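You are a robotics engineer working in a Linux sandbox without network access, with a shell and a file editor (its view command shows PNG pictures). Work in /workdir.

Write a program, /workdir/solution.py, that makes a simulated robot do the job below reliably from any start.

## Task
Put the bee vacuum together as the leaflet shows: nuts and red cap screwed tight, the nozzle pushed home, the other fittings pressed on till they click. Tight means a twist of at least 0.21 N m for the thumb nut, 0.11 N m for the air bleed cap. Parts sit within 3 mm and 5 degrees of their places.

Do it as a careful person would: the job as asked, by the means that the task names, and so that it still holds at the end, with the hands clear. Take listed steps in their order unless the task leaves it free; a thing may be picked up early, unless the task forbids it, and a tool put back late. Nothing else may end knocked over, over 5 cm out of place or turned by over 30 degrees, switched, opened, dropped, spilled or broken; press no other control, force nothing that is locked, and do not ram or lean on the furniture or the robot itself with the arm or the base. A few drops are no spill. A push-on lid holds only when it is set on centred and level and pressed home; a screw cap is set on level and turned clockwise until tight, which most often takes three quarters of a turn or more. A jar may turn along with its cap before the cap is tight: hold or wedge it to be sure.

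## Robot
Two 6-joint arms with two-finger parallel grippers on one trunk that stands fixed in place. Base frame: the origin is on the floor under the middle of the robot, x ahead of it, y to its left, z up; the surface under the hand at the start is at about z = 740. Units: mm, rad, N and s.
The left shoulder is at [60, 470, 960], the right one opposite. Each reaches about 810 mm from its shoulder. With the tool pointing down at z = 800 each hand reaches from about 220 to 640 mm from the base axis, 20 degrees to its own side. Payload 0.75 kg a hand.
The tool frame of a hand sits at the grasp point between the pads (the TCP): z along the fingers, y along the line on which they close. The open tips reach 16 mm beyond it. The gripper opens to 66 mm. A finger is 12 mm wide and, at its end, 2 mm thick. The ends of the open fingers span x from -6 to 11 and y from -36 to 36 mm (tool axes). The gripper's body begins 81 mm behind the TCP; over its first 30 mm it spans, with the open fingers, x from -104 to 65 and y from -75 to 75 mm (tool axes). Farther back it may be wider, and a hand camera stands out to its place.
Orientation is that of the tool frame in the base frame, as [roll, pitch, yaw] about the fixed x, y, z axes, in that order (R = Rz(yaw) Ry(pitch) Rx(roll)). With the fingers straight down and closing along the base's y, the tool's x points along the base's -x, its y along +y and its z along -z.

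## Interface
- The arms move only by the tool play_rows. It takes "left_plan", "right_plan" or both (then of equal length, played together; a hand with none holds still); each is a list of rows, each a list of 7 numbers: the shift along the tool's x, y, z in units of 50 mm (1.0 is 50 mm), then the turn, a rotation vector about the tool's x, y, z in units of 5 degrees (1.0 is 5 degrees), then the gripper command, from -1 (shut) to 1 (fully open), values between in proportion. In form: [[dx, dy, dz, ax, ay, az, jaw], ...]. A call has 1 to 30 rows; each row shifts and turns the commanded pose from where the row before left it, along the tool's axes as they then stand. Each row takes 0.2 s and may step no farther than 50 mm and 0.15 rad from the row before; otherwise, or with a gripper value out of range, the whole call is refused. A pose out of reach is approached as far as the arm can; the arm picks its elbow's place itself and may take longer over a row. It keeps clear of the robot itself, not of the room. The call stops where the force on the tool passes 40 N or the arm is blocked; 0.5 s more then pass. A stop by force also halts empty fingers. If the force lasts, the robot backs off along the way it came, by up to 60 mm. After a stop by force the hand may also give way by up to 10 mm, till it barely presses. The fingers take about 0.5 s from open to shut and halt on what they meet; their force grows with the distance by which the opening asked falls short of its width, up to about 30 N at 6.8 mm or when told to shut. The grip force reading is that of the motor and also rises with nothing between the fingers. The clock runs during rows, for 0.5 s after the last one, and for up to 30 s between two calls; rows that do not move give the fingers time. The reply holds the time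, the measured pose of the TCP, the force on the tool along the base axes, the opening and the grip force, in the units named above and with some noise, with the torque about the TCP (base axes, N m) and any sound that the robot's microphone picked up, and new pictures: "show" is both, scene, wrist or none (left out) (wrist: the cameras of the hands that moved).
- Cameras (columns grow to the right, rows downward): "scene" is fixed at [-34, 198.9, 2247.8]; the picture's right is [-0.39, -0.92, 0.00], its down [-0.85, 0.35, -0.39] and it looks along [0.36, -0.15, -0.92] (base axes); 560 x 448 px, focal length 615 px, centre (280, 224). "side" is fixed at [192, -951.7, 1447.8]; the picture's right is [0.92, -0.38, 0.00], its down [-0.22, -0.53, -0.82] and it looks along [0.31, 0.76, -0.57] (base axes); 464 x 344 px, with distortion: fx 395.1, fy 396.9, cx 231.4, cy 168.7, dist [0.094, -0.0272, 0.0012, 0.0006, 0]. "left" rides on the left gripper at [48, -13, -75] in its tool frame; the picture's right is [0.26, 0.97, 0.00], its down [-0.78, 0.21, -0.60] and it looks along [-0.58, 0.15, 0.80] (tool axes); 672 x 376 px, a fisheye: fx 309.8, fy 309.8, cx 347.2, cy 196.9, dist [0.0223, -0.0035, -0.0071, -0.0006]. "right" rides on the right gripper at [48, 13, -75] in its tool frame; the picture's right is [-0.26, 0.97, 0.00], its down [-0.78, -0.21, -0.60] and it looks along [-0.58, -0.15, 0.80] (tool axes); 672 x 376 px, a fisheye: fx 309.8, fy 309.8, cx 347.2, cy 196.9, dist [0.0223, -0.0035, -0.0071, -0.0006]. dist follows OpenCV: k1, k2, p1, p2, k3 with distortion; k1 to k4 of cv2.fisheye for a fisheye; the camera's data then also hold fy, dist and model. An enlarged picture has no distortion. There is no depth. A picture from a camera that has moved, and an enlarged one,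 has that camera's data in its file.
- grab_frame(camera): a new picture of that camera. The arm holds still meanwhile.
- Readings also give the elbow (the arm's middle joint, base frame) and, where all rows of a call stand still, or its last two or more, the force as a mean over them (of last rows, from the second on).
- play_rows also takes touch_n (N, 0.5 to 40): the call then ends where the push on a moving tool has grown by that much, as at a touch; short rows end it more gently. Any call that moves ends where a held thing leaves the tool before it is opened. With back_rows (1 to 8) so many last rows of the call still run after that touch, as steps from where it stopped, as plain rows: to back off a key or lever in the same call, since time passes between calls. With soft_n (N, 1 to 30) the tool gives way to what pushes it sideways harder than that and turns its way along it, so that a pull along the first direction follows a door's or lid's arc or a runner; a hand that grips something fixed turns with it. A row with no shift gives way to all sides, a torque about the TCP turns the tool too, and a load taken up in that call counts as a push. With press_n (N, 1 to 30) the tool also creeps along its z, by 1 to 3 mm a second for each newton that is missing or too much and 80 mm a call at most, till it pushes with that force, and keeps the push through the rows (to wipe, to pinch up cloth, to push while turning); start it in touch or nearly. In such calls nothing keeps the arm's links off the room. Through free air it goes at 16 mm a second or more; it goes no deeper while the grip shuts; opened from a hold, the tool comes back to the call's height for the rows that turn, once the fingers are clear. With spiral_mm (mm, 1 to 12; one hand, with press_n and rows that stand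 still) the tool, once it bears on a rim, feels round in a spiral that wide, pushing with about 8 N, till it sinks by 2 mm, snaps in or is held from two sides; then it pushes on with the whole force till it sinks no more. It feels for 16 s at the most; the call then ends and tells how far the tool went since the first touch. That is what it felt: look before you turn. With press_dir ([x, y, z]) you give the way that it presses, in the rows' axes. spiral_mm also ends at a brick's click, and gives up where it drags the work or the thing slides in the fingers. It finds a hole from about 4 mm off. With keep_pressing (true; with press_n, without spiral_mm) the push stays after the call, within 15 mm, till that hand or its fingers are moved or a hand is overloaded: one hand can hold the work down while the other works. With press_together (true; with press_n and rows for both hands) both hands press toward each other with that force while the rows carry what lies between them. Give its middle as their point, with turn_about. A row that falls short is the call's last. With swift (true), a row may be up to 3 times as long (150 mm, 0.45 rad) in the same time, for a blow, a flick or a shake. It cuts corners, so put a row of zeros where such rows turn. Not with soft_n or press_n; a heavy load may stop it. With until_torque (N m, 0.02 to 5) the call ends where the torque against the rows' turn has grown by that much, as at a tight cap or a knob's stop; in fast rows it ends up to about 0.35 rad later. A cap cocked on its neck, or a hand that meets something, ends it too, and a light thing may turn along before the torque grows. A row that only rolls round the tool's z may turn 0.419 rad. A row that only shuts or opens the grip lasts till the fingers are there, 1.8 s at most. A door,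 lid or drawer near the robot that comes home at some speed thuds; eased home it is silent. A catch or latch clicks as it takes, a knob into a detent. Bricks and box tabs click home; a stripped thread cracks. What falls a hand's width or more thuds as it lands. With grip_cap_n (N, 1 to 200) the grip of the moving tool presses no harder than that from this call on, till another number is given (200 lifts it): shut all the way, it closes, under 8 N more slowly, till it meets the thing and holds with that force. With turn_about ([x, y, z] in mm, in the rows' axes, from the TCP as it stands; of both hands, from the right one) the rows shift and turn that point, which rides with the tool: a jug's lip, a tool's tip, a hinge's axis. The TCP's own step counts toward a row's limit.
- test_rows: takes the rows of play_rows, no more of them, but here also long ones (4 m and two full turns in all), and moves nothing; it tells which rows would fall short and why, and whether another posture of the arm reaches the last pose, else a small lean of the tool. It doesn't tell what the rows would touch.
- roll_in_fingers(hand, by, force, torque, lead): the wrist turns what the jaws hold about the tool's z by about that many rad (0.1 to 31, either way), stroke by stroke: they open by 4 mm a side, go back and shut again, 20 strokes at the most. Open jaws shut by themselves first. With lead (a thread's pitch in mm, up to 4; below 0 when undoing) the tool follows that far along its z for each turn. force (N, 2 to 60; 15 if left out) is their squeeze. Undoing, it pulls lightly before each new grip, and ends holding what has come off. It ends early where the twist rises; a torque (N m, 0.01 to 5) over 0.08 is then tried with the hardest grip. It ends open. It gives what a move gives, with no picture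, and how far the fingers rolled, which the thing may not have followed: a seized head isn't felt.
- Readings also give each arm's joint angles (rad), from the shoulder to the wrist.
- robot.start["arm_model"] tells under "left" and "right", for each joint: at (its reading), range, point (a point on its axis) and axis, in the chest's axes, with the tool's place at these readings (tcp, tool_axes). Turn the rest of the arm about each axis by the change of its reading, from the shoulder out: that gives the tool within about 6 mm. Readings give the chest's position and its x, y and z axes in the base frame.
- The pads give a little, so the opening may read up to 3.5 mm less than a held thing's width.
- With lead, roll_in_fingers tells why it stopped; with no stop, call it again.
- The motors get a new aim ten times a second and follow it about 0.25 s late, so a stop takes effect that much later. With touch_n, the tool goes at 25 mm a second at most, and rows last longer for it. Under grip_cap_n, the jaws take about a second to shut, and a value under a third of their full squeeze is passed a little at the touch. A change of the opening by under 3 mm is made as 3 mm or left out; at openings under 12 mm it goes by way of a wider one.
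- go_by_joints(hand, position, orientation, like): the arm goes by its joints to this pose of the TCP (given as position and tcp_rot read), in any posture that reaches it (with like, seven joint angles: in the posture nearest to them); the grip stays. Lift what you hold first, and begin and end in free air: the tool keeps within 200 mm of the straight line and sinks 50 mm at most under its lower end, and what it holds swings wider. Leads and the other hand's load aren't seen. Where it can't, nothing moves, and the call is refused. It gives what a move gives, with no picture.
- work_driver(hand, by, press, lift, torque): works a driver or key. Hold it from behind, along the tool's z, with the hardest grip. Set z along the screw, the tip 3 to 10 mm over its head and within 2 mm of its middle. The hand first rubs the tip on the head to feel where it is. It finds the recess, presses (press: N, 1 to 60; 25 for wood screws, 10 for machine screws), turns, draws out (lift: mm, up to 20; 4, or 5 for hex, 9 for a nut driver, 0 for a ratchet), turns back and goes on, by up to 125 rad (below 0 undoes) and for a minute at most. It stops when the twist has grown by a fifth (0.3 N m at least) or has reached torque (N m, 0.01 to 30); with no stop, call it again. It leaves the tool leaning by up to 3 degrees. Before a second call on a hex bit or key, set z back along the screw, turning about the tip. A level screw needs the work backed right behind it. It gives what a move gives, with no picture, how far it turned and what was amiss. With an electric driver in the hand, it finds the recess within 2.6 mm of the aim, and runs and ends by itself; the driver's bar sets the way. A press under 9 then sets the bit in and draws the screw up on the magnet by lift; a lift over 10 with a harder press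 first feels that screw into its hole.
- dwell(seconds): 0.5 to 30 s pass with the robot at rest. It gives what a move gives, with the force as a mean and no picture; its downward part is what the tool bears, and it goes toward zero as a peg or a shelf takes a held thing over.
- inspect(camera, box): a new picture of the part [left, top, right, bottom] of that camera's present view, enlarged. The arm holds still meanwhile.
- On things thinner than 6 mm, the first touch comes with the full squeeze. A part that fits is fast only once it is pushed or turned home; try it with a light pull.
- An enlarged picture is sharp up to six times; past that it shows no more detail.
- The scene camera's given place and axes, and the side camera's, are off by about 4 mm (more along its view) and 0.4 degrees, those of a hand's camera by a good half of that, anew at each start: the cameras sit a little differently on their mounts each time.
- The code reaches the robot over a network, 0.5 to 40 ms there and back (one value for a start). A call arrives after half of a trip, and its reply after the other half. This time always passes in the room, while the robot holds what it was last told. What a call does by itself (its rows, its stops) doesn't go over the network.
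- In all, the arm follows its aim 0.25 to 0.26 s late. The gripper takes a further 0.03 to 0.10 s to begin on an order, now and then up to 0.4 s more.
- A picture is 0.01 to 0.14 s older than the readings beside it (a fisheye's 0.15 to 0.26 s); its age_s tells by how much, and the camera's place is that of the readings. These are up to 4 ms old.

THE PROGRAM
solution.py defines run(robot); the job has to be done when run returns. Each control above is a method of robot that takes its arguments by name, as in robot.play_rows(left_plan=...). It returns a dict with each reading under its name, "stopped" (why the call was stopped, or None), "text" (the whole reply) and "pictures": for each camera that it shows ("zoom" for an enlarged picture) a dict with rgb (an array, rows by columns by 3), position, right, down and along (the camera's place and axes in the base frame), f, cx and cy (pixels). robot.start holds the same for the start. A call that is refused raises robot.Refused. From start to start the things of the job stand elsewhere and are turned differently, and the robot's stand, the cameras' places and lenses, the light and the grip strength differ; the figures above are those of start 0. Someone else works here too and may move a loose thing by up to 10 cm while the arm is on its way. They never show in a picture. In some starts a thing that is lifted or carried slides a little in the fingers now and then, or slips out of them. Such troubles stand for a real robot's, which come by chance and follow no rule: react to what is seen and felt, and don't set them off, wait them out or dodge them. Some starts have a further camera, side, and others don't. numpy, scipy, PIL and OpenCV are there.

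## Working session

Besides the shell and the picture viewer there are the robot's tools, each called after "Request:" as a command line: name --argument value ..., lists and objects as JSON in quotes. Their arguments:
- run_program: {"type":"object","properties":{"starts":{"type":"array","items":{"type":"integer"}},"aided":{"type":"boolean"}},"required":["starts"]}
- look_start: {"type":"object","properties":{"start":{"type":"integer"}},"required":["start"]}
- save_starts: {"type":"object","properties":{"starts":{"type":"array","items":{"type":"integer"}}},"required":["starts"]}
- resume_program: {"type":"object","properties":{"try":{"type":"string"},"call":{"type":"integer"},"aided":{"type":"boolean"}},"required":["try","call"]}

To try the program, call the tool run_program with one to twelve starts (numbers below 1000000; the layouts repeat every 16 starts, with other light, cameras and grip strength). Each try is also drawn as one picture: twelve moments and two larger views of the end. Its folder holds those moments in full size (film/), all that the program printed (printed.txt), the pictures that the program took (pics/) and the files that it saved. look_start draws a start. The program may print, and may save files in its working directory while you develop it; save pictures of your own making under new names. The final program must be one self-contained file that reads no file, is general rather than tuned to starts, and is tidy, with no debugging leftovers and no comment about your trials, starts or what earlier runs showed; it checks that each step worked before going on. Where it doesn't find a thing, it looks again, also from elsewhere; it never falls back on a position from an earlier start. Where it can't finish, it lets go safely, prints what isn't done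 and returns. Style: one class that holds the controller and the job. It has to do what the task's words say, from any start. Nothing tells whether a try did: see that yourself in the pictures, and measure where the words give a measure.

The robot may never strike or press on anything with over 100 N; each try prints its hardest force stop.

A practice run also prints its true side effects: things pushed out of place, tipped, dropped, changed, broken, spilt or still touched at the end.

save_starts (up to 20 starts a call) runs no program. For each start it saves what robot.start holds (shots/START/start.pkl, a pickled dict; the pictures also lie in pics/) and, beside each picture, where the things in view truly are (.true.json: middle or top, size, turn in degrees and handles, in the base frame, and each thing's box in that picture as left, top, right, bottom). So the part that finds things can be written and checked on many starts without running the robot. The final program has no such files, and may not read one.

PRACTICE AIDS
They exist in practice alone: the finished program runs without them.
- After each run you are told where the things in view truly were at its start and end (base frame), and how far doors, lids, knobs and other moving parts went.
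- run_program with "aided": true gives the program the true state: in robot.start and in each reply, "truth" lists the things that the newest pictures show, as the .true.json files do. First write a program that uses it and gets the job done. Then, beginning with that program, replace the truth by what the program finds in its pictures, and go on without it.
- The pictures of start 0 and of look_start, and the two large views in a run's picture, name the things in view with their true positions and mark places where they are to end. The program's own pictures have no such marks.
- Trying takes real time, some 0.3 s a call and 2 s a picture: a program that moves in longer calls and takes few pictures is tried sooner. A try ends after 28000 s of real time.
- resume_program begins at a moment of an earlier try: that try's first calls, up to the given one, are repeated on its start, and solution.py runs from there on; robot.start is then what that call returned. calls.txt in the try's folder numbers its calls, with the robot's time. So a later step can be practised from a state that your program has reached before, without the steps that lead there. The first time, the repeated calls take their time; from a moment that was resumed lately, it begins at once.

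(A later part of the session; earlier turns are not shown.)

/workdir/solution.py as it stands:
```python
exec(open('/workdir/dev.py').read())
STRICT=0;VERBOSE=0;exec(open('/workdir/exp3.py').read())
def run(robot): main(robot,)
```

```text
truly, at the start (base frame, mm): vacuum can middle [523.0, -136.0, 808.0], turned -92.0 degrees; mesh catch cage middle [627.0, 107.0, 790.0], turned 1.0 degrees; seal ring middle [455.0, 108.0, 744.0], turned -94.0 degrees; vacuum top plate middle [431.0, -389.0, 753.0], turned -86.0 degrees; fan filter middle [492.0, 310.0, 749.0], turned 174.0 degrees; suction nozzle middle [500.0, -534.0, 765.0], turned -90.0 degrees; catch cage top middle [716.0, 241.0, 751.0], turned -90.0 degrees; thumb nut middle [366.0, -96.0, 748.0], turned 12.0 degrees; thumb nut middle [503.0, 247.0, 748.0], turned 8.0 degrees; thumb nut middle [531.0, 383.0, 748.0], turned -157.0 degrees; air bleed cap middle [589.0, 347.0, 748.0], turned -40.0 degrees; fan motor middle [673.0, -98.0, 777.0], turned -158.0 degrees; exhaust muffler middle [672.0, -368.0, 753.0], turned -135.0 degrees; battery pack middle [588.0, -389.0, 765.0], turned 146.0 degrees; inlet elbow middle [556.0, -659.0, 761.0], turned -88.0 degrees
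truly, at the end (base frame, mm): vacuum can middle [371.0, 128.0, 808.0], turned -59.0 degrees; mesh catch cage middle [361.0, 123.0, 796.0], turned 51.0 degrees; seal ring middle [360.0, 121.0, 859.0], turned -108.0 degrees; vacuum top plate middle [372.0, 129.0, 876.0], turned -58.0 degrees; fan filter middle [358.0, 172.0, 878.0], turned 145.0 degrees; suction nozzle middle [500.0, -534.0, 765.0], turned -90.0 degrees; catch cage top middle [361.0, 123.0, 851.0], turned -29.0 degrees; thumb nut middle [444.0, 172.0, 877.0], turned -92.0 degrees; thumb nut middle [380.0, 25.0, 877.0], turned -145.0 degrees; thumb nut middle [284.0, 182.0, 877.0], turned -45.0 degrees; air bleed cap middle [312.0, 92.0, 877.0], turned 77.0 degrees; fan motor middle [349.0, -16.0, 1018.0], turned -69.0 degrees; exhaust muffler middle [672.0, -368.0, 753.0], turned -135.0 degrees; battery pack middle [588.0, -389.0, 765.0], turned 146.0 degrees; inlet elbow middle [556.0, -659.0, 761.0], turned -88.0 degrees
can nut [ 92.5 -32.7 131. ] tilt 0 yaw 135
   TRUE on can nut [-91.3 -33.9 131. ] tilt 0 yaw -115
# 11 tightening nut 2: call 624 clock 1025 cpu 74 ov133
  [647 play_rows] stopped in row 16 (left hand): the torque grew by the amount asked; the commanded pose is now the measured one
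  [675 play_rows] stopped in row 2 (left hand): the torque grew by the amount asked; the commanded pose is now the measured one
   measured nut (array([ 92.01, -34.3 , 128.86]), 'lean 0.1')
   TRUE on can nut [ -0.7  99.3 129. ] tilt 0 yaw -33
   TRUE on can nut [ 91.7 -32.1 129. ] tilt 0 yaw -86
   TRUE on can nut [-92.1 -33.3 131. ] tilt 0 yaw -115
# 12 tightening nut 3: call 697 clock 1123 cpu 76 ov143
  [720 play_rows] stopped in row 21 (left hand): the torque grew by the amount asked; the commanded pose is now the measured one
   measured nut (array([-92.14, -33.17, 127.39]), 'lean 0.2')
   TRUE on can nut [  0.7  98.6 129. ] tilt 0 yaw -34
   TRUE on can nut [ 91.8 -32.8 129. ] tilt 0 yaw -87
   TRUE on can nut [-92.6 -32.6 129. ] tilt 0 yaw 13
# 13 checking nut 1: call 740 clock 1184 cpu 80 ov151
   measured nut (array([  0.53,  97.65, 128.29]), 'lean 0.2')
# 14 checking nut 2: call 759 clock 1210 cpu 82 ov157
   measured nut (array([ 92.06, -34.46, 129.38]), 'lean 0.0')
# 15 checking nut 3: call 780 clock 1236 cpu 84 ov163
   measured nut (array([-92.39, -33.52, 127.81]), 'lean 0.1')
# 16 cap: call 798 clock 1260 cpu 87 ov169
 take cap left at [592. 345. 740.] lean 0 tilt 0 merit 5.5 call 798
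   width 26.9 grasp off [ 1.1 -0.2  2.5  0.2  0.1 -0.6]
   TRUE on can cap [  0.1 -56.1 131. ] tilt 0 yaw 173
# 17 tightening the cap: call 836 clock 1316 cpu 90 ov180
  [857 play_rows] stopped in row 8 (left hand): the torque grew by the amount asked; the commanded pose is now the measured one
   measured cap (array([  0.1 , -57.04, 128.79]), 'lean 0.1')
   TRUE on can cap [  0.5 -55.6 129. ] tilt 0 yaw 136
# 18 filter: call 876 clock 1373 cpu 92 ov188
 take filter left at [494. 308. 740.] lean 0 tilt 0 merit 4.6 call 876
   width 37.2 grasp off [ 0.3 -0.   0.9  0.1  0.  -0.5]
   inserted, short -0.6 clicks 1
   measured filter (array([-44.14,  24.15, 128.75]), 'lean 0.4')
   TRUE on can filter [-44.4  25.  129. ] tilt 0 yaw -156
# 19 motor: call 913 clock 1419 cpu 96 ov198
 shift motor right to [335. -16.]
 take motor right at [ 673. -101.  740.] lean 0 tilt 44 merit 3.5 call 913
   width 52.3 grasp off [-0.2 -0.3 -0.  -2.5 -0.  -2.1]
!! WATCHDOG
end: call 926 clock 1452.1 cpu 98

start 15: the program ran to its end; ended at 1496 s after 960 calls; force stops 0; side effects: bv filter is still touched; picture: runs/076_start15/film.png
truly, at the start (base frame, mm): vacuum can middle [483.0, -110.0, 808.0], turned -90.0 degrees; mesh catch cage middle [698.0, 74.0, 790.0], turned -168.0 degrees; seal ring middle [418.0, 111.0, 744.0], turned -89.0 degrees; vacuum top plate middle [378.0, -347.0, 753.0], turned -1.0 degrees; fan filter middle [440.0, 260.0, 749.0], turned -53.0 degrees; suction nozzle middle [450.0, -534.0, 765.0], turned -90.0 degrees; catch cage top middle [570.0, 151.0, 751.0], turned -90.0 degrees; thumb nut middle [506.0, 291.0, 748.0], turned 78.0 degrees; thumb nut middle [349.0, -22.0, 748.0], turned -95.0 degrees; thumb nut middle [312.0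, 272.0, 748.0], turned -9.0 degrees; air bleed cap middle [584.0, 268.0, 748.0], turned -144.0 degrees; fan motor middle [330.0, -115.0, 777.0], turned -125.0 degrees; exhaust muffler middle [631.0, -164.0, 753.0], turned -14.0 degrees; battery pack middle [578.0, -272.0, 765.0], turned -93.0 degrees; inlet elbow middle [598.0, -388.0, 761.0], turned -152.0 degrees
truly, at the end (base frame, mm): vacuum can middle [373.0, 139.0, 808.0], turned -66.0 degrees; mesh catch cage middle [360.0, 134.0, 796.0], turned -169.0 degrees; seal ring middle [360.0, 133.0, 859.0], turned -75.0 degrees; vacuum top plate middle [374.0, 139.0, 876.0], turned -66.0 degrees; fan filter middle [365.0, 182.0, 891.0], turned -57.0 degrees; suction nozzle middle [450.0, -534.0, 765.0], turned -90.0 degrees; catch cage top middle [360.0, 134.0, 851.0], turned -122.0 degrees; thumb nut middle [293.0, 204.0, 877.0], turned -168.0 degrees; thumb nut middle [367.0, 36.0, 877.0], turned 29.0 degrees; thumb nut middle [450.0, 173.0, 877.0], turned 71.0 degrees; air bleed cap middle [309.0, 111.0, 877.0], turned -20.0 degrees; fan motor middle [330.0, -115.0, 777.0], turned -125.0 degrees; exhaust muffler middle [631.0, -164.0, 753.0], turned -14.0 degrees; battery pack middle [578.0, -272.0, 765.0], turned -93.0 degrees; inlet elbow middle [598.0, -388.0, 761.0], turned -152.0 degrees
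 -45
   TRUE on can nut [ -0.7  98.4 131. ] tilt 0 yaw 80
# 10 tightening nut 1: call 642 clock 1047 cpu 82 ov134
  [672 play_rows] stopped in row 3 (left hand): the torque grew by the amount asked; the commanded pose is now the measured one
   measured nut (array([  0.22,  97.21, 128.61]), 'lean 0.4')
   TRUE on can nut [-92.1 -33.3 131. ] tilt 0 yaw 138
   TRUE on can nut [ 91.9 -33.5 131. ] tilt 0 yaw -45
   TRUE on can nut [ -0.5  97.9 129. ] tilt 0 yaw 136
# 11 tightening nut 2: call 691 clock 1123 cpu 84 ov143
  [710 play_rows] stopped in row 13 (left hand): the torque grew by the amount asked; the commanded pose is now the measured one
  [743 play_rows] stopped in row 2 (left hand): the torque grew by the amount asked; the commanded pose is now the measured one
   measured nut (array([ 91.89, -33.8 , 127.63]), 'lean 0.1')
   TRUE on can nut [-91.5 -33.  131. ] tilt 0 yaw 138
   TRUE on can nut [ 92.2 -32.8 129. ] tilt 0 yaw 89
   TRUE on can nut [  0.6  98.6 129. ] tilt 0 yaw 137
# 12 tightening nut 3: call 765 clock 1222 cpu 87 ov153
  [786 play_rows] stopped in row 22 (left hand): the torque grew by the amount asked; the commanded pose is now the measured one
   measured nut (array([-91.79, -34.64, 127.79]), 'lean 0.2')
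   TRUE on can nut [-91.9 -32.7 129. ] tilt 0 yaw -105
   TRUE on can nut [ 91.5 -33.8 129. ] tilt 0 yaw 89
   TRUE on can nut [  0.9  97.6 129. ] tilt 0 yaw 136
# 13 checking nut 1: call 803 clock 1277 cpu 89 ov161
   measured nut (array([ -0.08,  97.44, 128.14]), 'lean 0.2')
# 14 checking nut 2: call 823 clock 1300 cpu 91 ov167
   measured nut (array([ 91.98, -34.2 , 128.38]), 'lean 0.1')
# 15 checking nut 3: call 846 clock 1329 cpu 93 ov173
   measured nut (array([-91.97, -34.27, 128.  ]), 'lean 0.0')
# 16 cap: call 864 clock 1353 cpu 95 ov179
 take cap left at [585. 264. 740.] lean 0 tilt 0 merit 5.5 call 864
   width 28.1 grasp off [-0.3 -0.1 -1.2 -0.3 -0.4 -0.1]
   TRUE on can cap [ -0.7 -56.3 131. ] tilt 0 yaw 87
# 17 tightening the cap: call 900 clock 1409 cpu 97 ov190
  [926 play_rows] stopped in row 8 (left hand): the torque grew by the amount asked; the commanded pose is now the measured one
   measured cap (array([ -0.04, -56.88, 128.3 ]), 'lean 0.1')
   TRUE on can cap [ -0.5 -56.4 129. ] tilt 0 yaw 46
# 18 filter: call 942 clock 1467 cpu 99 ov198
 take filter left at [422. 350. 740.] lean 0 tilt 0 merit 4.6 call 942
   width 37.4 grasp off [-0.5 -0.1  0.5  0.  -0.1  0.5]
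!! WATCHDOG
end: call 960 clock 1495.8 cpu 101

start 3: the program ran to its end; ended at 399 s after 274 calls; force stops 0; side effects: none; picture: runs/076_start3/film.png
truly, at the start (base frame, mm): vacuum can middle [483.0, -210.0, 808.0], turned -90.0 degrees; mesh catch cage middle [626.0, -27.0, 790.0], turned -9.0 degrees; seal ring middle [409.0, 13.0, 744.0], turned -96.0 degrees; vacuum top plate middle [378.0, -470.0, 753.0], turned 93.0 degrees; fan filter middle [426.0, 331.0, 749.0], turned 5.0 degrees; suction nozzle middle [450.0, -634.0, 765.0], turned -90.0 degrees; catch cage top middle [582.0, 177.0, 751.0], turned 160.0 degrees; thumb nut middle [409.0, 184.0, 748.0], turned 47.0 degrees; thumb nut middle [321.0, 214.0, 748.0], turned -138.0 degrees; thumb nut middle [307.0, 272.0, 748.0], turned -3.0 degrees; air bleed cap middle [479.0, 174.0, 748.0], turned 9.0 degrees; fan motor middle [314.0, -644.0, 777.0], turned -18.0 degrees; exhaust muffler middle [655.0, -177.0, 753.0], turned 57.0 degrees; battery pack middle [412.0, -764.0, 765.0], turned 144.0 degrees; inlet elbow middle [628.0, -546.0, 761.0], turned 101.0 degrees
truly, at the end (base frame, mm): vacuum can middle [483.0, -210.0, 808.0], turned -90.0 degrees; mesh catch cage middle [469.0, -210.0, 796.0], turned 95.0 degrees; seal ring middle [409.0, 13.0, 744.0], turned -96.0 degrees; vacuum top plate middle [378.0, -470.0, 753.0], turned 93.0 degrees; fan filter middle [426.0, 331.0, 749.0], turned 5.0 degrees; suction nozzle middle [450.0, -634.0, 765.0], turned -90.0 degrees; catch cage top middle [469.0, -210.0, 851.0], turned 42.0 degrees; thumb nut middle [409.0, 184.0, 748.0], turned 47.0 degrees; thumb nut middle [321.0, 214.0, 748.0], turned -138.0 degrees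; thumb nut middle [307.0, 272.0, 748.0], turned -3.0 degrees; air bleed cap middle [479.0, 174.0, 748.0], turned 9.0 degrees; fan motor middle [314.0, -644.0, 777.0], turned -18.0 degrees; exhaust muffler middle [655.0, -177.0, 753.0], turned 57.0 degrees; battery pack middle [412.0, -764.0, 765.0], turned 144.0 degrees; inlet elbow middle [628.0, -546.0, 761.0], turned 101.0 degrees
mine-true [ 2.99 -0.94  0.13] dyaw -0.3
   truth nut [321.0, 214.0, 748.0] yaw -138.0 tilt 0 mine-true [ 6.55 -2.04 -0.  ] 
   truth nut [409.0, 184.0, 748.0] yaw 47.0 tilt 0 mine-true [ 5.88 -2.83 -0.  ] 
   truth nut [307.0, 272.0, 748.0] yaw -3.0 tilt 0 mine-true [ 6.71 -1.93 -0.  ] 
# 2 cage: call 53 clock 135 cpu 24 ov13
 shift cage right to [ 575. -394.]
 take cage right at [631. -30. 740.] lean 0 tilt 44 merit 3.7 call 53
   width 1.6 grasp off [-0.7  1.3 -0.8 -0.4 -0.1  0.5]
 take cage right at [ 576. -394.  740.] lean 0 tilt 0 merit 5.6 call 84
   width 2.0 grasp off [ 2.4 -0.6 -2.4 -0.1  0.3 -0.3]
   inserted, short -1.4 clicks 0
   measured cage (array([ 0.91, -0.99,  4.37]), 'lean 0.4')
   TRUE on can cage [ 0.  -0.5  6. ] tilt 0 yaw -175
# 3 cage top: call 133 clock 242 cpu 33 ov30
 shift cage top left to [ 320. -124.]
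 take cage top left at [588. 174. 740.] lean 0 tilt 24 merit 5.4 call 133
   width 28.0 grasp off [ 0.8 -0.1  0.5 -0.1  0.1 -0. ]
 take cage top right at [ 322. -125.  740.] lean 0 tilt 0 merit 5.9 call 164
   width 28.4 grasp off [ 0.9 -0.1  0.7 -0.6 -0.9  0.1]
  [209 play_rows] heard: snap
   inserted, short -0.1 clicks 1
   measured cage top (array([ 0.25, -1.02, 99.56]), 'lean 0.2')
   TRUE on can cage top [  0.   -0.5 100. ] tilt 0 yaw 132
# 4 ring: call 215 clock 359 cpu 40 ov46
 take ring right at [415.  11. 740.] lean 0 tilt 0 merit 4.9 call 217
   ?? REPLAN [416.4    8.98 736.6 ]
!! call 219 ov48 put_on>fetch>bring_can the ring is in the way of the can
Trying again, since the ring is in the way of the can.
# 4 ring: call 234 clock 390 cpu 43 ov48
!! call 234 ov48 put_on>fetch>bring_can the ring is in the way of the can
Trying again, since the ring is in the way of the can.
# 4 ring: call 244 clock 390 cpu 45 ov48
!! call 244 ov48 put_on>fetch>bring_can the ring is in the way of the can
Trying again, since the ring is in the way of the can.
# 4 ring: call 254 clock 390 cpu 47 ov48
!! call 254 ov48 put_on>fetch>bring_can the ring is in the way of the can
Trying again, since the ring is in the way of the can.
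# 4 ring: call 264 clock 390 cpu 49 ov48
!! call 264 ov48 put_on>fetch>bring_can the ring is in the way of the can
Trying again, since the ring is in the way of the can.
# 4 ring: call 274 clock 390 cpu 51 ov48
!! call 274 ov48 put_on>fetch>bring_can the ring is in the way of the can
Giving up, since the ring is in the way of the can. Not done: ring, nut, cap, filter, nozzle, muffler.
end: call 274 clock 390.5 cpu 51

start 6: the program ran to its end; ended at 1083 s after 647 calls; force stops 0; side effects: none; picture: runs/076_start6/film.png
truly, at the start (base frame, mm): vacuum can middle [472.0, 0.0, 808.0], turned 92.0 degrees; mesh catch cage middle [429.0, 201.0, 790.0], turned -70.0 degrees; seal ring middle [255.0, 203.0, 744.0], turned -172.0 degrees; vacuum top plate middle [291.0, -288.0, 753.0], turned -89.0 degrees; fan filter middle [307.0, 335.0, 749.0], turned -96.0 degrees; suction nozzle middle [350.0, -434.0, 765.0], turned -90.0 degrees; catch cage top middle [574.0, 350.0, 751.0], turned 57.0 degrees; thumb nut middle [292.0, -5.0, 748.0], turned 57.0 degrees; thumb nut middle [369.0, 402.0, 748.0], turned 30.0 degrees; thumb nut middle [365.0, 352.0, 748.0], turned 97.0 degrees; air bleed cap middle [432.0, 411.0, 748.0], turned 140.0 degrees; fan motor middle [473.0, -287.0, 777.0], turned -133.0 degrees; exhaust muffler middle [461.0, -199.0, 753.0], turned -5.0 degrees; battery pack middle [553.0, -339.0, 765.0], turned -65.0 degrees; inlet elbow middle [476.0, -566.0, 761.0], turned -46.0 degrees
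truly, at the end (base frame, mm): vacuum can middle [472.0, 0.0, 808.0], turned 92.0 degrees; mesh catch cage middle [483.0, 1.0, 796.0], turned -81.0 degrees; seal ring middle [484.0, -1.0, 859.0], turned 74.0 degrees; vacuum top plate middle [291.0, -288.0, 753.0], turned -89.0 degrees; fan filter middle [307.0, 335.0, 749.0], turned -96.0 degrees; suction nozzle middle [350.0, -434.0, 765.0], turned -90.0 degrees; catch cage top middle [483.0, 1.0, 851.0], turned 30.0 degrees; thumb nut middle [292.0, -5.0, 748.0], turned 57.0 degrees; thumb nut middle [369.0, 402.0, 748.0], turned 30.0 degrees; thumb nut middle [365.0, 352.0, 748.0], turned 97.0 degrees; air bleed cap middle [504.0, 357.0, 748.0], turned -170.0 degrees; fan motor middle [380.0, -535.0, 777.0], turned -161.0 degrees; exhaust muffler middle [370.0, -135.0, 753.0], turned -28.0 degrees; battery pack middle [577.0, -459.0, 765.0], turned -77.0 degrees; inlet elbow middle [476.0, -566.0, 761.0], turned -46.0 degrees; honeycomb pack middle [300.0, -960.0, 753.0], turned -86.0 degrees
457.]
 take battery right at [ 565. -364.  757.] lean 90 tilt 46 merit 3.1 call 325
   width 45.2 grasp off [-0.6  0.   1.9 -0.1  1.7 -0.2]
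   lies battery ov65 {0: '0.86 n118 e78', 180: '0.79 n108 e50', 90: '0.68 n94 e6'}
  IDENT battery mine [ 578. -457.  766.] lean 0 true [577.0, -459.0, 765.0] 0
#### topple motor 362
 shift motor right to [ 475. -290.]
 take motor right at [ 474. -287.  740.] lean 0 tilt 56 merit 2.4 call 362
   width 53.1 grasp off [ 0.8 -0.2  0.4 -1.7 -0.4 -1.4]
   lies motor ov70 {90: '0.89 n138 e104', 180: '0.20 n33 e-237', 0: '0.16 n42 e-390'}
  IDENT motor mine [ 493. -322.  769.] lean 90 true [493.0, -322.0, 767.0] 90
 shift motor right to [ 502. -278.]
 take motor right at [ 478. -288.  769.] lean 90 tilt 48 merit 0.7 call 404
   width 53.1 grasp off [ 0.4 -0.3  0.8 -1.2  0.2 -0.2]
   lies motor ov75 {180: '0.86 n156 e104', 90: '0.41 n107 e-199', 0: '0.40 n102 e-210'}
  IDENT motor mine [ 500. -278.  779.] lean 180 true [501.0, -278.0, 777.0] 180
 shift motor right to [ 502. -278.]
 take motor right at [ 500. -278.  816.] lean 180 tilt 44 merit 0.7 call 451
   width 52.8 grasp off [ 1.6 -0.   1.5  0.6  1.3  0.2]
 shift motor right to [ 382. -533.]
 take motor right at [ 502. -277.  767.] lean 90 tilt 22 merit 2.5 call 470
   width 52.5 grasp off [ 0.1 -0.1 -0.1 -0.3 -0.6  0.1]
   lies motor ov84 {0: '0.72 n187 e39', 180: '0.36 n65 e-167', 90: '0.46 n120 e-160'}
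  IDENT motor mine [ 381. -534.  778.] lean 0 true [380.0, -535.0, 777.0] 0
#### topple cap 512
 shift cap left to [462. 418.]
 take cap left at [432. 413. 740.] lean 0 tilt 44 merit 3.0 call 512
   width 27.8 grasp off [ 0.1  0.1 -0.3  0.1  0.2 -0.3]
   lies cap ov89 {90: '0.97 n154 e144', 0: '0.28 n33 e-135', 180: '0.25 n40 e-196'}
  IDENT cap mine [458. 411. 756.] lean 90 true [458.0, 410.0, 754.0] 90
 shift cap left to [477. 402.]
 take cap left at [457. 403. 756.] lean 90 tilt 46 merit 0.6 call 564
   width 27.8 grasp off [0.7 0.2 0.6 0.3 0.1 0.3]
   lies cap ov94 {0: '1.00 n117 e117', 180: '0.75 n117 e37', 90: '0.31 n37 e-125'}
  IDENT cap mine [475. 402. 748.] lean 0 true [474.0, 402.0, 748.0] 0
 shift cap left to [507. 358.]
 take cap left at [475. 402. 740.] lean 0 tilt 0 merit 6.2 call 603
   width 27.8 grasp off [-2.3 -0.1  0.7 -0.1 -0.3  0.7]
   lies cap ov99 {0: '1.00 n117 e117', 180: '0.75 n117 e37', 90: '0.34 n41 e-115'}
  IDENT cap mine [505. 358. 748.] lean 0 true [504.0, 357.0, 748.0] 0
The bee vacuum is put together.
end: call 647 clock 1082.8 cpu 130
```

```bash
cd /workdir; wc src/*.py; cat mk.sh; cat sm.sh; bash sm.sh 076 | head -150
```

```text
   155    684   4847 src/a_geometry.py
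   179   1362   9383 src/b_models.py
   193   1416  10373 src/c_vision.py
   119    793   5260 src/d_space.py
   111   1042   6513 src/e_parts.py
   171   1230   9120 src/e_survey.py
   399   2586  21850 src/f_control.py
   361   2356  19733 src/g_handling.py
   116    665   6103 src/h_screwing.py
   317   1779  16348 src/i_job.py
  2121  13913 109530 total
# mk.sh final | dev "extra python" "main args"
cd /workdir
if [ "$1" = final ]; then cat src/*.py | python -c "
import sys,re
s=sys.stdin.read()
s=s.replace('    def trace(self, *details):\n        pass\n\n','');s=re.sub(r' *self\.trace\(.*\)\n','',s);print(s,end='')" > solution.py
else printf "exec(open('/workdir/dev.py').read())\n$2\ndef run(robot): main(robot,$3)\n" > solution.py; fi
# sm.sh NNN : one-line-per-event summary of a batch
for d in /workdir/runs/$1_start*; do echo "== ${d##*start}: $(grep -E '^(The bee|Giving)' $d/printed.txt | cut -c1-90) $(tail -1 $d/printed.txt | cut -c1-60)"; awk '/^# /{st=$2} /^!!|\?\?|heard: (pop|thud)|crack|blocked|out of reach/{print "  s"st" "substr($0,1,190)}' $d/printed.txt | sed 's/put_on>fetch>//; s/take>take>/take>/; s/the commanded pose.*//' | head -${2:-14}; done
== 0:  end: call 885 clock 1407.2 cpu 85
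  s19 !! WATCHDOG
== 1:  end: call 904 clock 1418.1 cpu 93
  s17 !! WATCHDOG
== 10:  end: call 995 clock 1485.1 cpu 99
  s16   [703 play_rows] left hand out of reach, approached as far as the arm can: row 5 (row 5: the arm would meet the robot's body; short by 3.0 mm and 0.0 rad)
  s16   [707 play_rows] left hand out of reach, approached as far as the arm can: row 1 (row 1: the arm would meet the robot's body; short by 4.0 mm and 0.0 rad)
  s16   [709 play_rows] left hand out of reach, approached as far as the arm can: row 1 (row 1: the arm would meet the robot's body; short by 6.0 mm and 0.017 rad)
  s16   [711 play_rows] left hand out of reach, approached as far as the arm can: row 1 (row 1: the arm would meet the robot's body; short by 6.0 mm and 0.017 rad)
  s16   [713 play_rows] left hand out of reach, approached as far as the arm can: row 1 (row 1: the arm would meet the robot's body; short by 8.0 mm and 0.017 rad)
  s16   [715 play_rows] left hand out of reach, approached as far as the arm can: row 1 (row 1: the arm would meet the robot's body; short by 9.0 mm and 0.017 rad)
  s21 !! WATCHDOG
== 13:  end: call 907 clock 1391.5 cpu 102
  s10 !! call 608 ov124 screw_tight>tighten>stroke>regrip the nut is not seen between the fingers
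  s17 !! WATCHDOG
== 14:  end: call 926 clock 1452.1 cpu 98
  s19 !! WATCHDOG
== 15:  end: call 960 clock 1495.8 cpu 101
  s18 !! WATCHDOG
== 2: Giving up, since no hand can bring the motor to its place. Not done: motor, battery, muffl end: call 894 clock 1271.8 cpu 83
  s15 !! call 696 ov161 screw_tight the nut is tight before it is down
  s19 !! call 840 ov196 put_on>fetch no hand can bring the motor to its place
  s19 !! call 854 ov196 put_on>fetch no hand can bring the motor to its place
  s19 !! call 864 ov196 put_on>fetch no hand can bring the motor to its place
  s19 !! call 874 ov196 put_on>fetch no hand can bring the motor to its place
  s19 !! call 884 ov196 put_on>fetch no hand can bring the motor to its place
  s19 !! call 894 ov196 put_on>fetch no hand can bring the motor to its place
== 3: Giving up, since the ring is in the way of the can. Not done: ring, nut, cap, filter, nozz end: call 274 clock 390.5 cpu 51
  s4    ?? REPLAN [416.4    8.98 736.6 ]
  s4 !! call 219 ov48 bring_can the ring is in the way of the can
  s4 !! call 234 ov48 bring_can the ring is in the way of the can
  s4 !! call 244 ov48 bring_can the ring is in the way of the can
  s4 !! call 254 ov48 bring_can the ring is in the way of the can
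  s4 !! call 264 ov48 bring_can the ring is in the way of the can
  s4 !! call 274 ov48 bring_can the ring is in the way of the can
== 6: The bee vacuum is put together. end: call 647 clock 1082.8 cpu 130
  s4 !! cannot lay
  s4 !! cannot lay
== 7: Giving up, since the plate cannot be found. Not done: finding the parts, calibrating the a end: call 210 clock 1195.6 cpu 798
  s0 !! call 40 ov0 survey the plate cannot be found
== 8: Giving up, since the ring is in the way of the can. Not done: ring, placing the can, plate end: call 231 clock 360.9 cpu 46
  s4    ?? REPLAN [393.69  69.95 736.24]
  s4 !! call 176 ov46 bring_can the ring is in the way of the can
  s4 !! call 191 ov46 bring_can the ring is in the way of the can
  s4 !! call 201 ov46 bring_can the ring is in the way of the can
  s4 !! call 211 ov46 bring_can the ring is in the way of the can
  s4 !! call 221 ov46 bring_can the ring is in the way of the can
  s4 !! call 231 ov46 bring_can the ring is in the way of the can
== 9: Giving up, since no hand can bring the nut to its place. Not done: nut 3, tightening nut 1 end: call 586 clock 872.3 cpu 78
  s4 !! call 160 ov40 put_on>carry_to>travel>follow>follow the left arm was stopped: stopped in row 4 (left hand): the held thing left the tool; 
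  s4 !! call 195 ov44 put_on>carry_to>travel>follow>follow the left arm was stopped: stopped in row 7 (left hand): the held thing left the tool; 
  s4 !! call 263 ov59 put_on the ring does not sit in its seat
  s9    ?? REPLAN [555.66 604.39 734.54]
  s9 !! call 532 ov119 start_nut>fetch no hand can bring the nut to its place
  s9 !! call 546 ov119 start_nut>fetch no hand can bring the nut to its place
  s9 !! call 556 ov119 start_nut>fetch no hand can bring the nut to its place
  s9 !! call 566 ov119 start_nut>fetch no hand can bring the nut to its place
  s9 !! call 576 ov119 start_nut>fetch no hand can bring the nut to its place
  s9 !! call 586 ov119 start_nut>fetch no hand can bring the nut to its place
```

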